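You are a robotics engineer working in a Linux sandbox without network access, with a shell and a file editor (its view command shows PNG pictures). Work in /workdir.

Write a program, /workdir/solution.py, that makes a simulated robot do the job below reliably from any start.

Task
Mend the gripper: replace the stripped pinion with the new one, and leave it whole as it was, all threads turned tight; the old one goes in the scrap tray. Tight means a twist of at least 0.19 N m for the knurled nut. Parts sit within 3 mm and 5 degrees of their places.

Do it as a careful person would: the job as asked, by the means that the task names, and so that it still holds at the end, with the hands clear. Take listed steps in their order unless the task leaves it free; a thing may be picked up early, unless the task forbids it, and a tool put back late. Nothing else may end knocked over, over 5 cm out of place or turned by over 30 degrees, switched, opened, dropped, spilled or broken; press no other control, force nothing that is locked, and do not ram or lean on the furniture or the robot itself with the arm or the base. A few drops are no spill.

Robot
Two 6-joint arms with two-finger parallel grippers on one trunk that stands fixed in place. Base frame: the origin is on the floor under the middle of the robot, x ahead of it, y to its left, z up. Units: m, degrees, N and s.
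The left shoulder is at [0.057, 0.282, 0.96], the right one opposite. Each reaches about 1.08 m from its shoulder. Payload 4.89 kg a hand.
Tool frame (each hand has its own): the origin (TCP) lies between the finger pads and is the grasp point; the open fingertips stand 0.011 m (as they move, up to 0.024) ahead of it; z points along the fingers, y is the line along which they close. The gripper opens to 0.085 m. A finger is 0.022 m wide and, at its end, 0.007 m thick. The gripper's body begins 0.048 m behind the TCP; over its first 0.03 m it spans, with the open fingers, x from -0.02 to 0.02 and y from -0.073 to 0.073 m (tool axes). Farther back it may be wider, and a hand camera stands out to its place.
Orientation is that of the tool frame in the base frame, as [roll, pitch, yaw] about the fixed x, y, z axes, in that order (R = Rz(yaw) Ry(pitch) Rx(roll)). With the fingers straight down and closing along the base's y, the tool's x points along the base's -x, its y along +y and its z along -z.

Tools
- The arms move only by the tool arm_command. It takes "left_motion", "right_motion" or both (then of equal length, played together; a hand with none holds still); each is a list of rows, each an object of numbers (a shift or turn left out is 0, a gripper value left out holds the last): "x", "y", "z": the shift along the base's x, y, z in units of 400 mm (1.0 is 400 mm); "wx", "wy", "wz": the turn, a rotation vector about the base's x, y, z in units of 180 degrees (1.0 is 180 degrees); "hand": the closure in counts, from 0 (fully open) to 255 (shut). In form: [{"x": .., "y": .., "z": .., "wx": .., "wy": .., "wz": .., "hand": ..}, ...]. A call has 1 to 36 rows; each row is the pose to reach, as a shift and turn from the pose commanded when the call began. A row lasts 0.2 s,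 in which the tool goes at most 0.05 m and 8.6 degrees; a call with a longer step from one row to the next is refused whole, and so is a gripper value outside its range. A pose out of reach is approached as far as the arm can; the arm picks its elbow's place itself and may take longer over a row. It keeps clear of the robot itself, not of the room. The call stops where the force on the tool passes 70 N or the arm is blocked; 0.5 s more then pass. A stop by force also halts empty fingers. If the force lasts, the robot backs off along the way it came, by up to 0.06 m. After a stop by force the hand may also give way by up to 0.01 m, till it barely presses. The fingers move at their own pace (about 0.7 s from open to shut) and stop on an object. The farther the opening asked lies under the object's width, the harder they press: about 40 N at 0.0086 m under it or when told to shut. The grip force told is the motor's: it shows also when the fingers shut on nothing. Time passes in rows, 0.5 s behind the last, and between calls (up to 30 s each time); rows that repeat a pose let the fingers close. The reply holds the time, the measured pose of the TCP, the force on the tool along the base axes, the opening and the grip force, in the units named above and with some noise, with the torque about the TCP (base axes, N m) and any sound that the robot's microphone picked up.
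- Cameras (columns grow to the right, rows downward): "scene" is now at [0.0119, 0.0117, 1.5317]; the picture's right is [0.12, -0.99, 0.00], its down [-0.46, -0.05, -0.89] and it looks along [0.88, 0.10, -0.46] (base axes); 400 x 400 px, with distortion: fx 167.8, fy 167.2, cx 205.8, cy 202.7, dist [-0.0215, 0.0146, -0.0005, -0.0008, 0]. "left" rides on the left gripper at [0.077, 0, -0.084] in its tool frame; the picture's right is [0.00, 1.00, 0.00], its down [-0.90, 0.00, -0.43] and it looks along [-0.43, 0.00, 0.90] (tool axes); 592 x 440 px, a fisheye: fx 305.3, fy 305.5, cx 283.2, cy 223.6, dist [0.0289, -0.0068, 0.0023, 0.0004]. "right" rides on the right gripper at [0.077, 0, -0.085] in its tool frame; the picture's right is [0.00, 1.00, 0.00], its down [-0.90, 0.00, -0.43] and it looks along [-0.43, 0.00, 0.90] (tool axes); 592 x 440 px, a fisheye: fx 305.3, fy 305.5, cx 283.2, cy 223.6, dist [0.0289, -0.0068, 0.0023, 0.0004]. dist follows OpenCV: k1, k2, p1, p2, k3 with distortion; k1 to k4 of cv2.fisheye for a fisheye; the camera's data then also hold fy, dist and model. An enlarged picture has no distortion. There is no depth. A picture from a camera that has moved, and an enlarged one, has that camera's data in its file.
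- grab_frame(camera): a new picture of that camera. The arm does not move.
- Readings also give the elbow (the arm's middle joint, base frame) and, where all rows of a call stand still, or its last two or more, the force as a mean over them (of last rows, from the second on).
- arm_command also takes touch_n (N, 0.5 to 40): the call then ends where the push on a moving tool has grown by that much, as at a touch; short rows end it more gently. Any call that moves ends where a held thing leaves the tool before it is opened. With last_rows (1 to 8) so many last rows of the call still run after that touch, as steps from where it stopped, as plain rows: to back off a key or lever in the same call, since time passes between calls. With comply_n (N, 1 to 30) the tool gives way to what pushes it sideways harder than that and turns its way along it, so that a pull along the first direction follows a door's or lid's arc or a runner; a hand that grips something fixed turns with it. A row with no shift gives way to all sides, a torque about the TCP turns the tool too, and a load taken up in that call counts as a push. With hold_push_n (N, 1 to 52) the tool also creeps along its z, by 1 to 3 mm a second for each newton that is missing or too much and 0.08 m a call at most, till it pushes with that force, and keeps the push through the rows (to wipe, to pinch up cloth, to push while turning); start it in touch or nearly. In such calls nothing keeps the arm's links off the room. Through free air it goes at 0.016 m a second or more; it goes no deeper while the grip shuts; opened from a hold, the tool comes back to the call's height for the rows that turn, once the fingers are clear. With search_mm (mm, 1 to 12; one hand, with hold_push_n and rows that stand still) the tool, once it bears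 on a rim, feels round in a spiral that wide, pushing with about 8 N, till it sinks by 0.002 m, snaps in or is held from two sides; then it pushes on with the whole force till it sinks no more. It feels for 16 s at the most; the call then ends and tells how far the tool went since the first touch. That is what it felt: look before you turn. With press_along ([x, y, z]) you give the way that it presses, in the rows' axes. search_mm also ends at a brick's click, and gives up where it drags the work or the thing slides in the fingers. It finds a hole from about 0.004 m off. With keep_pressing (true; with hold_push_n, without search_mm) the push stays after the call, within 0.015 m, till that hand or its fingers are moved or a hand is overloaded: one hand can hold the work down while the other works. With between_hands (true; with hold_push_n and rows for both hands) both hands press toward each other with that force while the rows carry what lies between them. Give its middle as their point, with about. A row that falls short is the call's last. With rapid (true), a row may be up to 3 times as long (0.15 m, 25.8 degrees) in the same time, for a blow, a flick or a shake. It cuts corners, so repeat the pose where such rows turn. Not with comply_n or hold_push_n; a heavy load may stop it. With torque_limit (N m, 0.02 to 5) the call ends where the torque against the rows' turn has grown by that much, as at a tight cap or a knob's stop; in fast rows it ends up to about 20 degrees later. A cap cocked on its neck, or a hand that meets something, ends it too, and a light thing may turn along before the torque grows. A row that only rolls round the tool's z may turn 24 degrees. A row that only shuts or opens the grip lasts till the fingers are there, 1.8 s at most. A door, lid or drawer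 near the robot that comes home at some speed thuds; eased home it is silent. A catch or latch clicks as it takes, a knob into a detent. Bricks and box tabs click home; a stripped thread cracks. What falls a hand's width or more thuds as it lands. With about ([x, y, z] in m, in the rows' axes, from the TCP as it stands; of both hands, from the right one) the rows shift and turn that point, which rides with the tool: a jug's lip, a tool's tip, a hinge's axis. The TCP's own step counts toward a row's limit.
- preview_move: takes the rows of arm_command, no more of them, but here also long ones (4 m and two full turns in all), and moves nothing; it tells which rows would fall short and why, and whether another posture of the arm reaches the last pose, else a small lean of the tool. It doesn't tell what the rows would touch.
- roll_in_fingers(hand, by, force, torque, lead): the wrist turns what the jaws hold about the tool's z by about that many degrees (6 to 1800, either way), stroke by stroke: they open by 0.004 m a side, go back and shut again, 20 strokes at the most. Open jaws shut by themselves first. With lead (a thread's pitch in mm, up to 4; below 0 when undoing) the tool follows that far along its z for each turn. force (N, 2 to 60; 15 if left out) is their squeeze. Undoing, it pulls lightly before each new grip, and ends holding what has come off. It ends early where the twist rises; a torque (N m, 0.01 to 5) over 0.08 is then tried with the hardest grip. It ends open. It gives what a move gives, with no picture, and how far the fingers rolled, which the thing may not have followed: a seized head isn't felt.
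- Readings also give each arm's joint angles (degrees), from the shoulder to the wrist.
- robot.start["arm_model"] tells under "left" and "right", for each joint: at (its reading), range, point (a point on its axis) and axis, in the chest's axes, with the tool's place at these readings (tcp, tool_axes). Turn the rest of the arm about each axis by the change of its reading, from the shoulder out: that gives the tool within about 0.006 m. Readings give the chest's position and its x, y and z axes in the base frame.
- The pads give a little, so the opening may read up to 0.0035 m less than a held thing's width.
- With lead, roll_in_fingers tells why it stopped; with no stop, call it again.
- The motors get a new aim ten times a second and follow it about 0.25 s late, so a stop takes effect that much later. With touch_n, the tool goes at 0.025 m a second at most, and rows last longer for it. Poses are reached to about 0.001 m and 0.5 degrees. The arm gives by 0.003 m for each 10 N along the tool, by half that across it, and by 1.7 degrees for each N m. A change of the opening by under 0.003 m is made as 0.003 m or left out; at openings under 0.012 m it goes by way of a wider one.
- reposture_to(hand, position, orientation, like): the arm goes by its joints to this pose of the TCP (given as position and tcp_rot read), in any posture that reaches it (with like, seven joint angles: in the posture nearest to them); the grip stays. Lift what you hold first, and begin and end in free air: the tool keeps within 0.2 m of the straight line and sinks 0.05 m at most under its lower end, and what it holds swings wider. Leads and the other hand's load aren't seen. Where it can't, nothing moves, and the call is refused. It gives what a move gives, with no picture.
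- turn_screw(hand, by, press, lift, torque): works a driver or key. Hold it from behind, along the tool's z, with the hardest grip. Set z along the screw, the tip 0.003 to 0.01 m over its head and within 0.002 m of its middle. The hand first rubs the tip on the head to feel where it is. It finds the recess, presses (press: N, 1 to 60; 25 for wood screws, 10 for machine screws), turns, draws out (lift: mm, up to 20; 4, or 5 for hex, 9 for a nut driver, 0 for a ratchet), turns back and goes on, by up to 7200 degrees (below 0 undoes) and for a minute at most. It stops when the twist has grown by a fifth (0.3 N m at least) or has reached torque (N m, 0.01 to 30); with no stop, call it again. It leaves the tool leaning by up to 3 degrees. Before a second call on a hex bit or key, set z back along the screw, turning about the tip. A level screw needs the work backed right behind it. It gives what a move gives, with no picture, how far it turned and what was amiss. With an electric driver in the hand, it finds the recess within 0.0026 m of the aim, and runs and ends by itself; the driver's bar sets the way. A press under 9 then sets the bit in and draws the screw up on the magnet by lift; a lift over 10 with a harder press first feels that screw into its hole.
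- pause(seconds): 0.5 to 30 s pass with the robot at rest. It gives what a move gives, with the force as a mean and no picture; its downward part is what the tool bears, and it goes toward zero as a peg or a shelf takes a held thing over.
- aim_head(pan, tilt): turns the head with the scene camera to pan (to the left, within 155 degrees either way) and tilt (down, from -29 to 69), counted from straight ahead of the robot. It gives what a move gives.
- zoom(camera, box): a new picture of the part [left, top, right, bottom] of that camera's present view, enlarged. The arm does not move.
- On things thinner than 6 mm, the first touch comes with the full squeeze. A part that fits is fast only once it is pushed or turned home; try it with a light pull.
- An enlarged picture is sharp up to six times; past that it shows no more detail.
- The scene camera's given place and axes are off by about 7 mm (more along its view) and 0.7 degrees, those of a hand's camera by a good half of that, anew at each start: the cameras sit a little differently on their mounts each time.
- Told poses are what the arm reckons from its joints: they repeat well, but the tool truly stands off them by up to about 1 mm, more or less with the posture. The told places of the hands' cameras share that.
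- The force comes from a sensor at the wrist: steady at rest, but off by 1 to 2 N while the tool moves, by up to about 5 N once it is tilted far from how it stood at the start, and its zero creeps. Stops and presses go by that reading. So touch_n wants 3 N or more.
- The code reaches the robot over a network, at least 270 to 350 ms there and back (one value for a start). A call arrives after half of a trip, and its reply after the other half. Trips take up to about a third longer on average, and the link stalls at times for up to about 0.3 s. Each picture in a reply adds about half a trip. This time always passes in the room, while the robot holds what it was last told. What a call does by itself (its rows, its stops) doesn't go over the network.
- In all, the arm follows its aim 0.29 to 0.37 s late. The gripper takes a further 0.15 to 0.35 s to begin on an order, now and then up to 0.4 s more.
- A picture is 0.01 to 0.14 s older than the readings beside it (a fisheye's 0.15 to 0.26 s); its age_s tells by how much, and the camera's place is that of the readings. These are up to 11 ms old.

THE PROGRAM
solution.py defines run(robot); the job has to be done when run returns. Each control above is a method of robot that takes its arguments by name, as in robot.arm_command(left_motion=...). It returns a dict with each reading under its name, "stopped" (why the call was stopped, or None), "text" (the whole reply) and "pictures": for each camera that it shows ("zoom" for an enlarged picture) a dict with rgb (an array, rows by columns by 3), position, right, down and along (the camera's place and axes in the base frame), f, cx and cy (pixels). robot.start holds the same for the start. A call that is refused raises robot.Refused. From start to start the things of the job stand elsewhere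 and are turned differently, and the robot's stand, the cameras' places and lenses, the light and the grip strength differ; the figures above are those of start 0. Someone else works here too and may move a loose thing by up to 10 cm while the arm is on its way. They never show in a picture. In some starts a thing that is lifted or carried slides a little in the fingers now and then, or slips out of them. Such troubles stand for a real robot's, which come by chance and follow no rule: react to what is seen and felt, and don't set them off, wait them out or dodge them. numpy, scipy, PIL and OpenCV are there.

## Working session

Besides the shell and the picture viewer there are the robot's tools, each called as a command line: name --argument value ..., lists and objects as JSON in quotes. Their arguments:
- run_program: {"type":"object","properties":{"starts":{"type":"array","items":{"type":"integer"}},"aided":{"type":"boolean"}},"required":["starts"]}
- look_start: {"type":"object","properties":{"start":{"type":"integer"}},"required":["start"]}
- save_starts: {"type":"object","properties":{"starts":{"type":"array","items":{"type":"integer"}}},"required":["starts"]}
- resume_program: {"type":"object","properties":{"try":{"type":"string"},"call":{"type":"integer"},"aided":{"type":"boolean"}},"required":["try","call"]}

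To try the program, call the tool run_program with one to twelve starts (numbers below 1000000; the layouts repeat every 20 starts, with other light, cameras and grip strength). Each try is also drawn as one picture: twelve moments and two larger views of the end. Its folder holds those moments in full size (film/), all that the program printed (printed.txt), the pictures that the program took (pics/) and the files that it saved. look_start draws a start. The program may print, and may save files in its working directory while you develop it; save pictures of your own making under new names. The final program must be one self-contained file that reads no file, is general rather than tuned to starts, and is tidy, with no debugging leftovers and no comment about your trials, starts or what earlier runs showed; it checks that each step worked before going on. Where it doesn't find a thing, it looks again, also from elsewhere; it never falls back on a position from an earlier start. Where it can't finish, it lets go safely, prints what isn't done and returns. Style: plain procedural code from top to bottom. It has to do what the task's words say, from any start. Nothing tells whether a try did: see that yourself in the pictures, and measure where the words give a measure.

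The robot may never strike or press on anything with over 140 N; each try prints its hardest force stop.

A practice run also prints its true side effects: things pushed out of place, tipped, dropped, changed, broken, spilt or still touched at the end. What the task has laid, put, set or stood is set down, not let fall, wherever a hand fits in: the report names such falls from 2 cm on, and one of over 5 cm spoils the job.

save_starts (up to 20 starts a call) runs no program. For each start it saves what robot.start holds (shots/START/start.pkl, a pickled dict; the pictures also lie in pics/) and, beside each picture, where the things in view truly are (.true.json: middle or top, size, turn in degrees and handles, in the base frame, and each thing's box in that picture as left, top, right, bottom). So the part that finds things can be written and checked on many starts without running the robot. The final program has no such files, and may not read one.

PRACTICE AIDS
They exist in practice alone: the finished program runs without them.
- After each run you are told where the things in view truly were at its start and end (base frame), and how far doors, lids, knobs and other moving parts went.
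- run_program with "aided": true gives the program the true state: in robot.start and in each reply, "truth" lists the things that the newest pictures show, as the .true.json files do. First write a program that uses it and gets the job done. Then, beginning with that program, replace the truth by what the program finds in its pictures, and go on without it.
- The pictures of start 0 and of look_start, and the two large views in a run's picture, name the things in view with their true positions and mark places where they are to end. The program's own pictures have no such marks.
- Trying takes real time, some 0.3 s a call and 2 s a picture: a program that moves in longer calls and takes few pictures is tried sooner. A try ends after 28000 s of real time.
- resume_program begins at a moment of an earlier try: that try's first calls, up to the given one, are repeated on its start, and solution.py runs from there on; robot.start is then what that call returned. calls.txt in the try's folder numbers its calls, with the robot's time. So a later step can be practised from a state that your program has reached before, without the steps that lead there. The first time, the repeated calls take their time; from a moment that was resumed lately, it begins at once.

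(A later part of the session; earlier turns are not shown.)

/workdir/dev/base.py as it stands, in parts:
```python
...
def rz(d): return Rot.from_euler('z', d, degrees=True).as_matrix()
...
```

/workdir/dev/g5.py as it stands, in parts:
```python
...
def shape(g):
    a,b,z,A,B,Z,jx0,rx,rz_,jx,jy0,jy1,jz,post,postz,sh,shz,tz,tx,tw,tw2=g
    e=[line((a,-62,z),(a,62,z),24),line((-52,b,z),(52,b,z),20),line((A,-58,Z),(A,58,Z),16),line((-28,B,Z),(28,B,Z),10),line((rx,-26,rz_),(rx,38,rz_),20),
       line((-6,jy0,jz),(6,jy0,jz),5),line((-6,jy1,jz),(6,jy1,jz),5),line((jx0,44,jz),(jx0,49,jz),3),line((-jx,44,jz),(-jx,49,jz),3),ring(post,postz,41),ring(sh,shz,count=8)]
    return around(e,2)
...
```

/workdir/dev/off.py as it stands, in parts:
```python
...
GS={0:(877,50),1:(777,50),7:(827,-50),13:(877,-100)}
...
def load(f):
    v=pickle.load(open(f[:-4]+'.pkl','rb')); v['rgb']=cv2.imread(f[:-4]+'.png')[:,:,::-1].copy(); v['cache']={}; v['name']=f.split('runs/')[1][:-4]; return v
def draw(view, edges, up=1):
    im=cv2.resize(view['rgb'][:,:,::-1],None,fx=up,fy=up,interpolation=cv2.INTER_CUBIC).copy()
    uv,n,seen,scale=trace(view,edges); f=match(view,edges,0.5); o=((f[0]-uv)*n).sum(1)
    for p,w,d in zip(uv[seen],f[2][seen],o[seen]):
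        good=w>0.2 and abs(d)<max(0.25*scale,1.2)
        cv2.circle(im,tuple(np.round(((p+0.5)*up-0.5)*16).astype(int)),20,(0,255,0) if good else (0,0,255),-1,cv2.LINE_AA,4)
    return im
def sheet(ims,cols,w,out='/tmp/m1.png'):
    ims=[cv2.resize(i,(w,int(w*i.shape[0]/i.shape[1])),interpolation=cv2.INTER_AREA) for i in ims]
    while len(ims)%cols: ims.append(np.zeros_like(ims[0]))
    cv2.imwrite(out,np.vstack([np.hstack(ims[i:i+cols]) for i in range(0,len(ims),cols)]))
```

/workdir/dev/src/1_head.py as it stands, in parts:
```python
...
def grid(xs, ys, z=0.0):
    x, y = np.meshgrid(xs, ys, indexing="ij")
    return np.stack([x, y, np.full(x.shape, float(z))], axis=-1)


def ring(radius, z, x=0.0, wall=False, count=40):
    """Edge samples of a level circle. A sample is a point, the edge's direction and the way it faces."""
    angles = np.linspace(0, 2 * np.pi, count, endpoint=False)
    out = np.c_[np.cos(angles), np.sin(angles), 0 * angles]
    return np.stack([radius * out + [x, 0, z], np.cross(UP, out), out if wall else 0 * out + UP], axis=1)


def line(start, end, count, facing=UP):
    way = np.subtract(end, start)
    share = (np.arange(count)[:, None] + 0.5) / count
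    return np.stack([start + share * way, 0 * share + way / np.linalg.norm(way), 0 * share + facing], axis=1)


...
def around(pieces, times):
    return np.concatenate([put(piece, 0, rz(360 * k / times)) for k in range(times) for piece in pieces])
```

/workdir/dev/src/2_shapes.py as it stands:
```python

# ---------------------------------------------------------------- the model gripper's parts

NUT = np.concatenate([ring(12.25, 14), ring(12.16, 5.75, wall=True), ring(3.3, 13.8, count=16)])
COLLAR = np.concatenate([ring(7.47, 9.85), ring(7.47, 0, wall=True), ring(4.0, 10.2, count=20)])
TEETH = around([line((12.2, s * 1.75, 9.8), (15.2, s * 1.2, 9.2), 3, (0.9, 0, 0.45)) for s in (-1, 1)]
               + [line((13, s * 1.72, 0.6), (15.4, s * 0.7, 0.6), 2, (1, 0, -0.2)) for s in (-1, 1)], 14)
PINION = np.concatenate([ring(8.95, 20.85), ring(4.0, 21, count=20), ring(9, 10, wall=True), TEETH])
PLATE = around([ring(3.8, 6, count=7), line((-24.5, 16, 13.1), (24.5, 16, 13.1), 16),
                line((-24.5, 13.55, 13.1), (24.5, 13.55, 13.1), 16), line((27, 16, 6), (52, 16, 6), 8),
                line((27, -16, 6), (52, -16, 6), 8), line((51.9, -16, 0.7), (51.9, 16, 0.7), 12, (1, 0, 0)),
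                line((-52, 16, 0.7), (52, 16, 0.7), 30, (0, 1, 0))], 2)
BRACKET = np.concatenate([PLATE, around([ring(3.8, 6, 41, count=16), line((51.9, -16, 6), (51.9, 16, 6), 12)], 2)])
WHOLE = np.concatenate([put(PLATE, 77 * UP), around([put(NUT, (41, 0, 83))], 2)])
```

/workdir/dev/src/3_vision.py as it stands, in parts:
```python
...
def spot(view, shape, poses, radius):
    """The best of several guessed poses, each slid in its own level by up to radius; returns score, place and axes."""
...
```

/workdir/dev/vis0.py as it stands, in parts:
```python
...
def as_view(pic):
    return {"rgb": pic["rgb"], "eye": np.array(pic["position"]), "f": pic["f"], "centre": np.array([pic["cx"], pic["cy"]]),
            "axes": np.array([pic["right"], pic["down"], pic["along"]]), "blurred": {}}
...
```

View /tmp/m1.png

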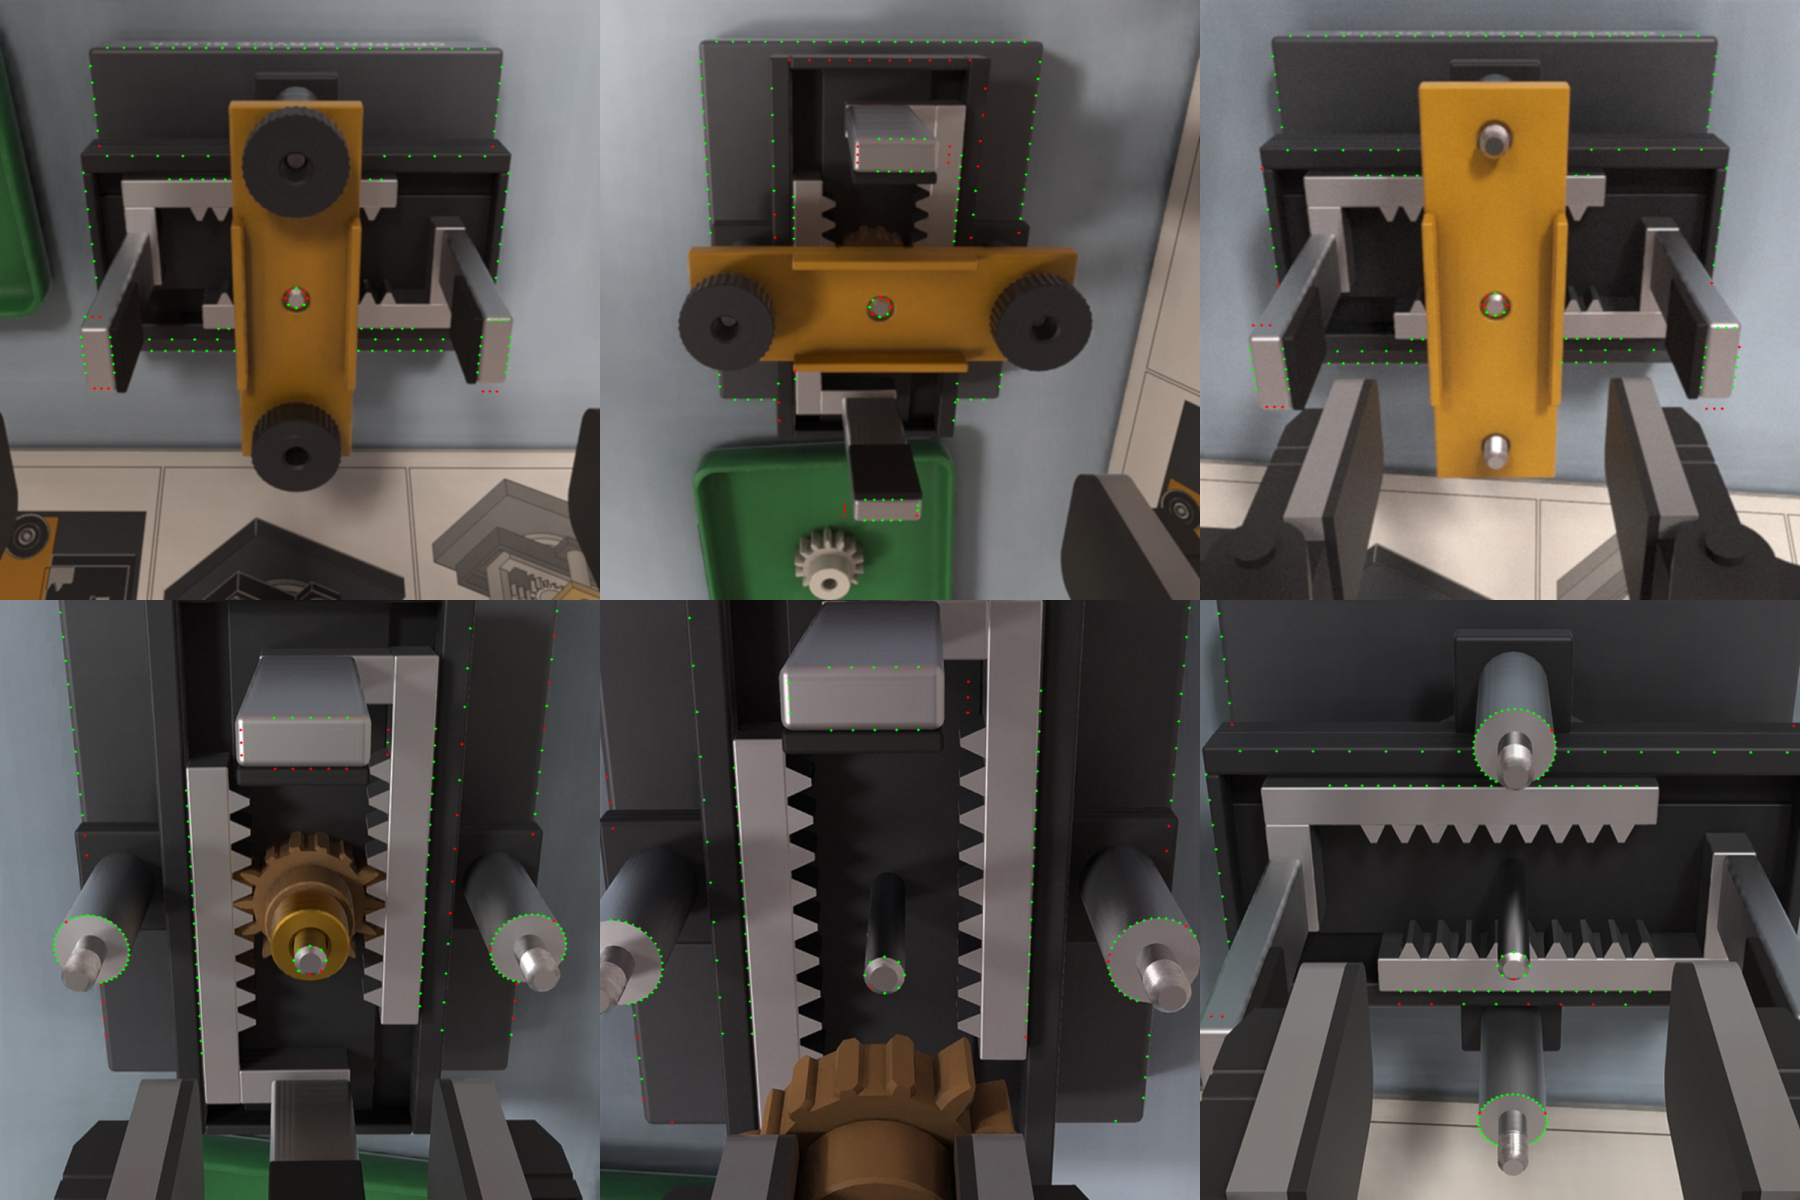

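```bash
cd /workdir/dev && cat >> src/2_shapes.py <<'EOF'
BLOCK = around([line((55.05, -62, 16.5), (55.05, 62, 16.5), 24), line((-52, 65.3, 16.5), (52, 65.3, 16.5), 20),
                line((30.3, -58, 51.3), (30.3, 58, 51.3), 16), line((-28, 61.8, 51.3), (28, 61.8, 51.3), 10),
                line((24.4, -26, 54.9), (24.4, 34, 54.9), 20), ring(2.95, 82, count=7)], 2)
POSTS = around([ring(7.04, 77.1, 41)], 2)
JAW = np.concatenate([line((-7, y, 111.75), (6, y, 111.75), 10) for y in (43, 49.75)])

# Boxes that the block fills, each as its lowest and its highest corner; the other half is the same, turned round.
HALF_BLOCK = np.array([[(0, -65, 0), (55, 65, 17)], [(0, -62, 42), (30, 62, 52)], [(30, -12, 0), (52, 12, 24)],
                       [(34, -7, 0), (48, 7, 77)], [(38, -3, 77), (44, 3, 92)], [(-10, 39, 52), (8, 50, 112)]], float)
BLOCK_BOXES = np.concatenate([HALF_BLOCK, np.sort(HALF_BLOCK * [-1, -1, 1], axis=1)])
EOF
cat > g6.py <<'EOF'
from off import *
import time
def unhidden(view,shape,place,axes,boxes):
    eye=(view['eye']-place)@axes; pts=shape[:,0]
    t=(boxes[:,:,None]-pts)/(eye-pts+1e-9)
    enter,leave=t.min(1).max(2),t.max(1).min(2)
    return shape[~((enter<leave)&(enter*np.linalg.norm(eye)>2)).any(0)]
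ALL=np.concatenate([BLOCK_BOXES,[[(-52,-16,77),(52,16,84)],[(29,-12,83),(53,12,97)],[(-53,-12,83),(-29,12,97)]]])
ims=[]
for s in GS:
    p=pickle.load(open(f'../runs/007_start{s}/head.pkl','rb'))
    v={'rgb':p['rgb'],'f':p['f'],'centre':np.array([p['cx'],p['cy']]),'eye':np.array(p['position'])*1000,'axes':np.array([p['right'],p['down'],p['along']]),'tip':np.array([0,0,-9999.]),'hand':LEVEL,'width':0,'load':(0,0),'cache':{}}
    t=time.time(); R=[]
    for c in grid(np.arange(650,1000,50),np.arange(-250,251,50),740).reshape(-1,3):
        e=unhidden(v,np.concatenate([BLOCK,WHOLE[::3]]),c,LEVEL,ALL)
        R.append(spot(v,e,[(c,rz(y)) for y in (0,)],28))
    R.sort(key=lambda r:-r[0])
    print(s,v['rgb'].shape,v['f'],GS[s],[(round(r[0],2),np.round(r[1][:2]).tolist()) for r in R[:8]],time.time()-t)
    ims.append(draw(v,put(unhidden(v,np.concatenate([BLOCK,WHOLE[::3]]),R[0][1],LEVEL,ALL),*R[0][1:]),2))
sheet(ims,2,800)
EOF
python3 g6.py
```

```text
0 (400, 400, 3) 511.4 (877, 50) [(np.float64(0.4), [883.0, 43.0]), (np.float64(0.37), [885.0, 43.0]), (np.float64(0.23), [904.0, 42.0]), (np.float64(0.21), [871.0, 224.0]), (np.float64(0.2), [843.0, 43.0]), (np.float64(0.2), [871.0, 223.0]), (np.float64(0.2), [871.0, 227.0]), (np.float64(0.2), [871.0, 226.0])] 1.0245978832244873
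1 (400, 400, 3) 543.4 (777, 50) [(np.float64(0.4), [771.0, 76.0]), (np.float64(0.38), [771.0, 76.0]), (np.float64(0.35), [758.0, 76.0]), (np.float64(0.33), [758.0, 77.0]), (np.float64(0.21), [731.0, 75.0]), (np.float64(0.21), [735.0, -255.0]), (np.float64(0.2), [747.0, -254.0]), (np.float64(0.2), [731.0, 76.0])] 1.144838571548462
7 (400, 400, 3) 603.5 (827, -50) [(np.float64(0.43), [843.0, -37.0]), (np.float64(0.36), [841.0, -37.0]), (np.float64(0.26), [856.0, -38.0]), (np.float64(0.22), [788.0, -37.0]), (np.float64(0.21), [827.0, 147.0]), (np.float64(0.19), [824.0, 149.0]), (np.float64(0.15), [910.0, -159.0]), (np.float64(0.14), [908.0, -159.0])] 1.0220305919647217
13 (400, 400, 3) 483.5 (877, -100) [(np.float64(0.4), [893.0, -102.0]), (np.float64(0.39), [895.0, -103.0]), (np.float64(0.3), [904.0, -101.0]), (np.float64(0.24), [866.0, 251.0]), (np.float64(0.24), [865.0, 252.0]), (np.float64(0.2), [837.0, -101.0]), (np.float64(0.19), [775.0, 245.0]), (np.float64(0.19), [893.0, -131.0])] 0.9614794254302979
```

View /tmp/m1.png

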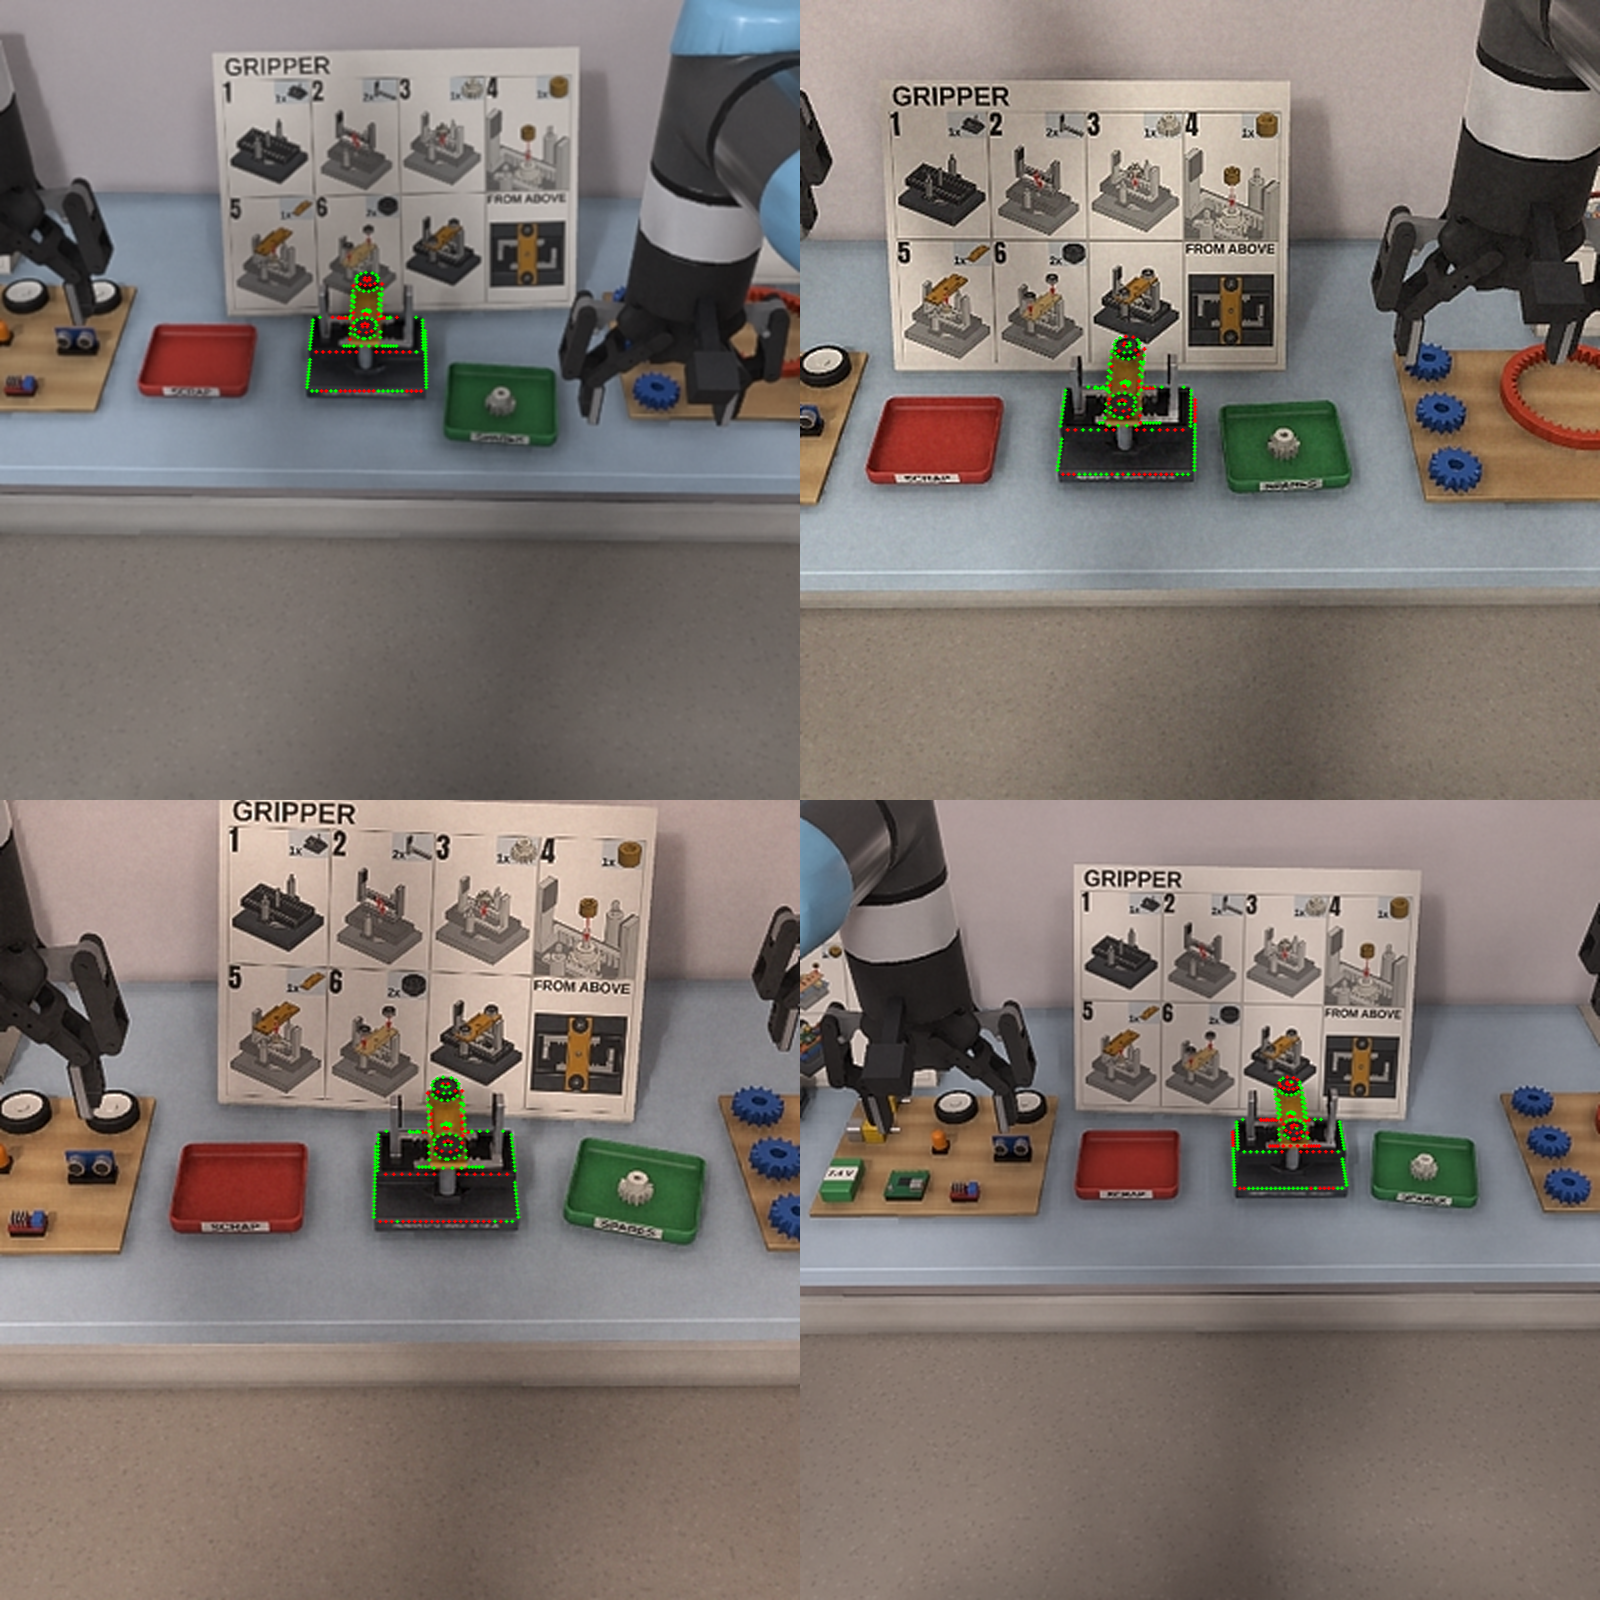

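```bash
cd /workdir; grep -E "^(grip|set|pull|lift|down|touch)" runs/007_start0/printed.txt | cut -c1-210 | sed -e 's/T=\[[^]]*\]//' | tail -42; cat dev/e6.py | head -90
```

```text
touch t=27.6 p=[0.8361, 0.0496, 0.8609] e=[0.1, -0.4, 2.3] r=[180.0, 0.1, 154.8] F=[-0.97, 0.76, 4.86]  w=0.0143 g=0.1 j3,6=[42.0, -8.6] stop=None []
down t=31.7 p=[0.8358, 0.0494, 0.8549] e=[-0.2, -0.6, -0.2] r=[180.0, 0.0, 154.3] F=[-0.1, 0.0, 0.5]  w=0.0357 g=0.1 j3,6=[42.5, -9.1] stop=None []
grip t=34.2 p=[0.836, 0.0497, 0.8552] e=[0.0, -0.3, 0.1] r=[179.9, 0.0, 154.3] F=[0.07, 0.34, 0.47]  w=0.0248 g=40.1 j3,6=[42.5, -9.1] stop=None []
grip t=40.7 p=[0.8358, 0.0497, 0.8553] e=[-0.2, -0.3, 0.2] r=[180.0, 0.0, 64.6] F=[-0.55, 0.12, 0.02]  w=0.0245 g=5.2 j3,6=[42.4, -98.8] stop=None []
grip t=111.7 p=[0.8359, 0.0495, 0.8578] e=[0.0, -0.3, -0.3] r=[-179.9, 0.0, 154.7] F=[0.35, 0.36, 0.17]  w=0.0245 g=40.1 j3,6=[42.3, -8.8] stop=None []
pull t=113.2 p=[0.8358, 0.0495, 0.8599] e=[-0.1, -0.3, -0.2] r=[-179.9, 0.0, 154.7] F=[0.13, 0.11, -0.12]  w=0.0245 g=39.7 j3,6=[42.1, -8.8] stop=None []
lift t=114.6 p=[0.8357, 0.0494, 0.8711] e=[-0.2, -0.4, -0.5] r=[-179.9, 0.0, 154.7] F=[0.2, 0.3, -0.2]  w=0.0245 g=39.8 j3,6=[41.3, -8.8] stop=None []
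lift t=116.0 p=[0.8355, 0.0496, 0.8914] e=[-0.4, -0.2, -0.2] r=[-179.9, 0.0, 154.7] F=[0.3, -0.1, -0.4]  w=0.0245 g=39.8 j3,6=[39.6, -8.8] stop=None []
set t=123.7 p=[0.7776, 0.1502, 0.7689] e=[0.6, 0.2, 1.3] r=[180.0, 0.0, -179.9] F=[-0.44, 0.01, 2.84]  w=0.0245 g=39.9 j3,6=[73.0, 10.7] stop=None []
touch t=134.3 p=[0.9162, 0.051, 0.8615] e=[0.5, 0.0, 3.0] r=[180.0, 6.1, 156.7] F=[0.55, 0.17, 4.99]  w=0.0143 g=0.0 j3,6=[17.2, -8.4] stop=None []
down t=138.4 p=[0.916, 0.051, 0.8569] e=[0.3, 0.0, -0.0] r=[180.0, 6.0, 156.7] F=[0.0, 0.0, 0.1]  w=0.0353 g=0.1 j3,6=[17.8, -8.4] stop=None []
grip t=140.8 p=[0.9159, 0.0508, 0.8571] e=[0.2, -0.2, 0.2] r=[180.0, 6.1, 156.7] F=[0.1, -0.53, 0.0]  w=0.0248 g=39.7 j3,6=[17.8, -8.4] stop=None []
grip t=146.9 p=[0.9159, 0.0507, 0.8568] e=[0.2, -0.3, -0.1] r=[174.2, 0.1, 66.7] F=[-0.22, 0.12, 0.11]  w=0.0245 g=6.8 j3,6=[16.8, -98.4] stop=None []
grip t=219.6 p=[0.9158, 0.0505, 0.8576] e=[-0.1, -0.3, -0.4] r=[-179.9, 6.2, 156.7] F=[0.83, 0.26, -0.05]  w=0.0245 g=40.4 j3,6=[18.3, -8.4] stop=None []
pull t=221.2 p=[0.9157, 0.0506, 0.8598] e=[-0.2, -0.2, -0.2] r=[-179.9, 6.2, 156.7] F=[1.03, 0.2, -0.46]  w=0.0245 g=39.9 j3,6=[18.0, -8.4] stop=None []
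lift t=222.6 p=[0.9159, 0.0503, 0.8708] e=[0.0, -0.5, -0.7] r=[-179.9, 6.2, 156.7] F=[0.7, 0.0, -0.7]  w=0.0245 g=39.9 j3,6=[16.0, -8.4] stop=None []
lift t=223.9 p=[0.9059, 0.0505, 0.8906] e=[0.0, -0.3, -0.9] r=[-179.9, 6.2, 156.7] F=[0.7, -0.1, -0.5]  w=0.0245 g=39.2 j3,6=[20.7, -8.3] stop=None []
set t=231.9 p=[0.7751, 0.1996, 0.769] e=[0.6, -0.4, 1.5] r=[179.9, 6.0, 179.8] F=[-0.72, 0.11, 3.64]  w=0.0245 g=39.9 j3,6=[82.8, 6.9] stop=None []
down t=242.3 p=[0.877, 0.0496, 0.842] e=[0.0, -0.2, -0.6] r=[179.9, 0.0, 179.8] F=[-0.1, -0.2, 0.0]  w=0.0413 g=0.1 j3,6=[25.4, 15.7] stop=None []
grip t=244.1 p=[0.877, 0.0495, 0.8422] e=[0.0, -0.3, -0.4] r=[179.9, 0.0, 179.8] F=[0.19, -0.29, 0.37]  w=0.0318 g=39.9 j3,6=[25.4, 15.7] stop=None []
lift t=246.9 p=[0.877, 0.0497, 0.8622] e=[0.0, -0.1, -0.4] r=[179.9, 0.0, 179.8] F=[0.2, 0.0, -0.9]  w=0.0318 g=40.1 j3,6=[23.3, 15.7] stop=None []
lift t=248.2 p=[0.8766, 0.0495, 0.8977] e=[-0.4, -0.3, -0.9] r=[179.9, 0.0, 179.8] F=[0.0, 0.2, -0.6]  w=0.0318 g=39.4 j3,6=[17.6, 15.7] stop=None []
set t=256.1 p=[0.7768, 0.2744, 0.7651] e=[-0.2, -0.6, 0.5] r=[179.9, 0.0, 90.0] F=[0.13, 0.01, 1.98]  w=0.0318 g=39.7 j3,6=[81.3, -89.1] stop=None []
down t=266.1 p=[0.8772, 0.0496, 0.8308] e=[0.2, -0.2, -0.3] r=[179.9, 0.0, 90.0] F=[0.0, -0.3, 0.3]  w=0.0301 g=0.0 j3,6=[26.7, -74.2] stop=None []
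grip t=268.7 p=[0.8773, 0.0496, 0.8307] e=[0.3, -0.2, -0.4] r=[179.9, 0.0, 90.0] F=[0.05, -0.19, 0.24]  w=0.0147 g=39.7 j3,6=[26.7, -74.2] stop=None []
lift t=270.6 p=[0.8772, 0.0495, 0.8528] e=[0.2, -0.3, -0.8] r=[179.9, 0.0, 90.0] F=[0.2, -0.2, -0.1]  w=0.0147 g=40.1 j3,6=[24.6, -74.2] stop=None []
lift t=272.4 p=[0.8765, 0.0494, 0.898] e=[-0.5, -0.4, -0.6] r=[179.9, 0.0, 90.0] F=[0.1, -0.2, -0.5]  w=0.0147 g=39.5 j3,6=[18.2, -74.2] stop=None []
set t=280.1 p=[0.7773, 0.0999, 0.765] e=[0.3, -0.1, -0.1] r=[-179.9, 0.2, -179.8] F=[-0.03, -0.18, 0.85]  w=0.014 g=39.8 j3,6=[68.7, 14.5] stop=None []
down t=292.8 p=[0.8773, 0.0491, 0.8199] e=[0.3, -0.7, -0.7] r=[-179.8, 0.1, 90.0] F=[0.2, -0.2, 0.6]  w=0.0301 g=0.1 j3,6=[26.9, -74.2] stop=None []
grip t=295.2 p=[0.8772, 0.0491, 0.8199] e=[0.2, -0.7, -0.7] r=[-179.8, 0.1, 90.0] F=[0.21, -0.08, 0.34]  w=0.0178 g=39.9 j3,6=[27.0, -74.2] stop=None []
lift t=297.0 p=[0.8773, 0.0493, 0.8353] e=[0.3, -0.5, -0.3] r=[-179.8, 0.1, 90.0] F=[0.4, 0.0, -0.3]  w=0.0178 g=39.9 j3,6=[25.7, -74.2] stop=None []
lift t=299.3 p=[0.8775, 0.0492, 0.9037] e=[0.5, -0.6, 0.1] r=[-179.8, 0.1, 90.0] F=[0.1, 0.0, -0.3]  w=0.0168 g=39.8 j3,6=[15.4, -74.2] stop=None []
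set t=308.0 p=[0.8674, 0.2299, 0.7794] e=[0.0, 0.0, 0.0] r=[-180.0, -0.2, 166.8] F=[-0.2, -0.1, 0.8]  w=0.0168 g=39.9 j3,6=[55.8, -9.2] stop=stopped in row 7 (left hand): the force on the to
def run(robot):
    note(robot.pause(seconds=0.5), ['left','right'])
    H='left'; s=1
    def P(tag, r): print(tag, 'tipz=%.4f'%tipof(H)[2], brief(r,H)); return r
    r=robot.grab_frame(camera=H); S['cam']=r['pictures'][H]
    G=np.array([0.777,0.05,0]); C=np.array([0.77682,0.05013,0]); studs=[np.array([0.73578,0.05016,0]),np.array([0.81786,0.05011,0])]
    def j6(): return S['last'][H+'_joint angles'][6]*s
    def wind(to, **kw): return roll(robot,H,j6()-to,**kw)
    def fetch(p, z, yaw, w, name):
        p=np.array([*p[:2],0])
        go(robot,H,p+[0,0,0.87],frame(yaw+90 if name!='bracket' else yaw),grip=w+0.014)
        go(robot,H,p+[0,0,z+0.035],hold=1)
        look(robot,H,p+[0,0,z],0.03 if name!='bracket' else 0.07,name+'_loose')
        go(robot,H,p+[0,0,z],step=0.015)
        if name!='bracket':
            P('centre',grip(robot,H,w-0.003,0)); grip(robot,H,w+0.008,0); roll(robot,H,90)
        P('grip',grip(robot,H,w-0.005,1))
        go(robot,H,p+[0,0,0.875],step=0.025,hold=1)
        look(robot,H,aimtip(H),0.03 if name!='bracket' else 0.06,name+'_held')
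    def probe(c, z0, z1, offs, R):
        for o in offs:
            go(robot,H,c+[o[0]/1000,o[1]/1000,z0],rz(o[2])@R,hold=1)
            P(f'probe{o}',go(robot,H,c+[o[0]/1000,o[1]/1000,z1],step=0.002,hold=2))
            go(robot,H,c+[o[0]/1000,o[1]/1000,z0],step=0.005)
    ph=(86%25.714); yaw=-90-ph
    fetch([0.766,-0.104],0.757,yaw,0.018,'new')
    R=frame(-90)
    go(robot,H,C+[0,0,0.875],R,hold=1); look(robot,H,aimtip(H),0.04,'new_over')
    probe(C,0.839,0.832,[(0,0,0),(0,1,0),(0,1.7,0),(0,-2.4,0),(1.7,0,0)],R)
    go(robot,H,C+[0,0,0.839],R)
    P('on',go(robot,H,C+[0,0,0.811],step=0.003,hold=1)); look(robot,H,C+[0,0,0.80],0.03,'new_on')
    probe(C,0.811,0.803,[(0,0,0),(0,0,3),(0,0,-6),(0,0,12)],R)
    look(robot,H,C+[0,0,0.80],0.03,'new_on')
    go(robot,H,C+[0,0,0.811],R)
    P('seat',go(robot,H,C+[0,0,0.796],step=0.002,hold=2))
    grip(robot,H,0.028,0)
    go(robot,H,C+[0,0,0.875]); go(robot,H,C+[0,-0.03,0.875],hold=1); look(robot,H,C+[0,0,0.795],0.04,'new_in')
    fetch([0.677,0.1],0.7425,0,0.015,'collar')
    go(robot,H,C+[0,0,0.875],R,hold=1); look(robot,H,aimtip(H),0.04,'collar_over')
    probe(C,0.8285,0.8215,[(0,0,0),(0,1.7,0),(0,-2.4,0)],R)
    go(robot,H,C+[0,0,0.8285],R)
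    P('seat',go(robot,H,C+[0,0,0.8065],step=0.003,hold=2))
    grip(robot,H,0.026,0)
    go(robot,H,C+[0,0,0.875],hold=1); look(robot,H,C+[0,0,0.81],0.04,'collar_in')
    fetch([0.678,0.2744],0.742,-90,0.032,'bracket')
    R=frame(0)
    go(robot,H,C+[0,0,0.875],R,hold=1); look(robot,H,aimtip(H),0.06,'bracket_over')
    probe(C,0.839,0.831,[(0,0,0),(1,0,0),(-1.7,0,0),(0,0,2)],R)
    go(robot,H,C+[0,0,0.839],R)
    P('seat',go(robot,H,C+[0,0,0.818],step=0.002,hold=2))
    grip(robot,H,0.042,0)
    go(robot,H,C+[0,0,0.875],hold=1); look(robot,H,C+[0,0,0.82],0.06,'bracket_in')
    fetch([0.678,0.15],0.7455,0,0.025,'nut')
    c=studs[0]
    go(robot,H,c+[0,0,0.87],R); 
    probe(c,0.8425,0.8345,[(0,0,0),(1,0,0),(-1.7,0,0),(0,2.4,0)],R)
    go(robot,H,c+[0,0,0.8425],R)
    P('wind',wind(168))
    P('on',go(robot,H,c+[0,0,0.8335],step=0.002,hold=2))
    look(robot,H,c+[0,0,0.84],0.03,'nut_on')
    print(S['aim'])
```

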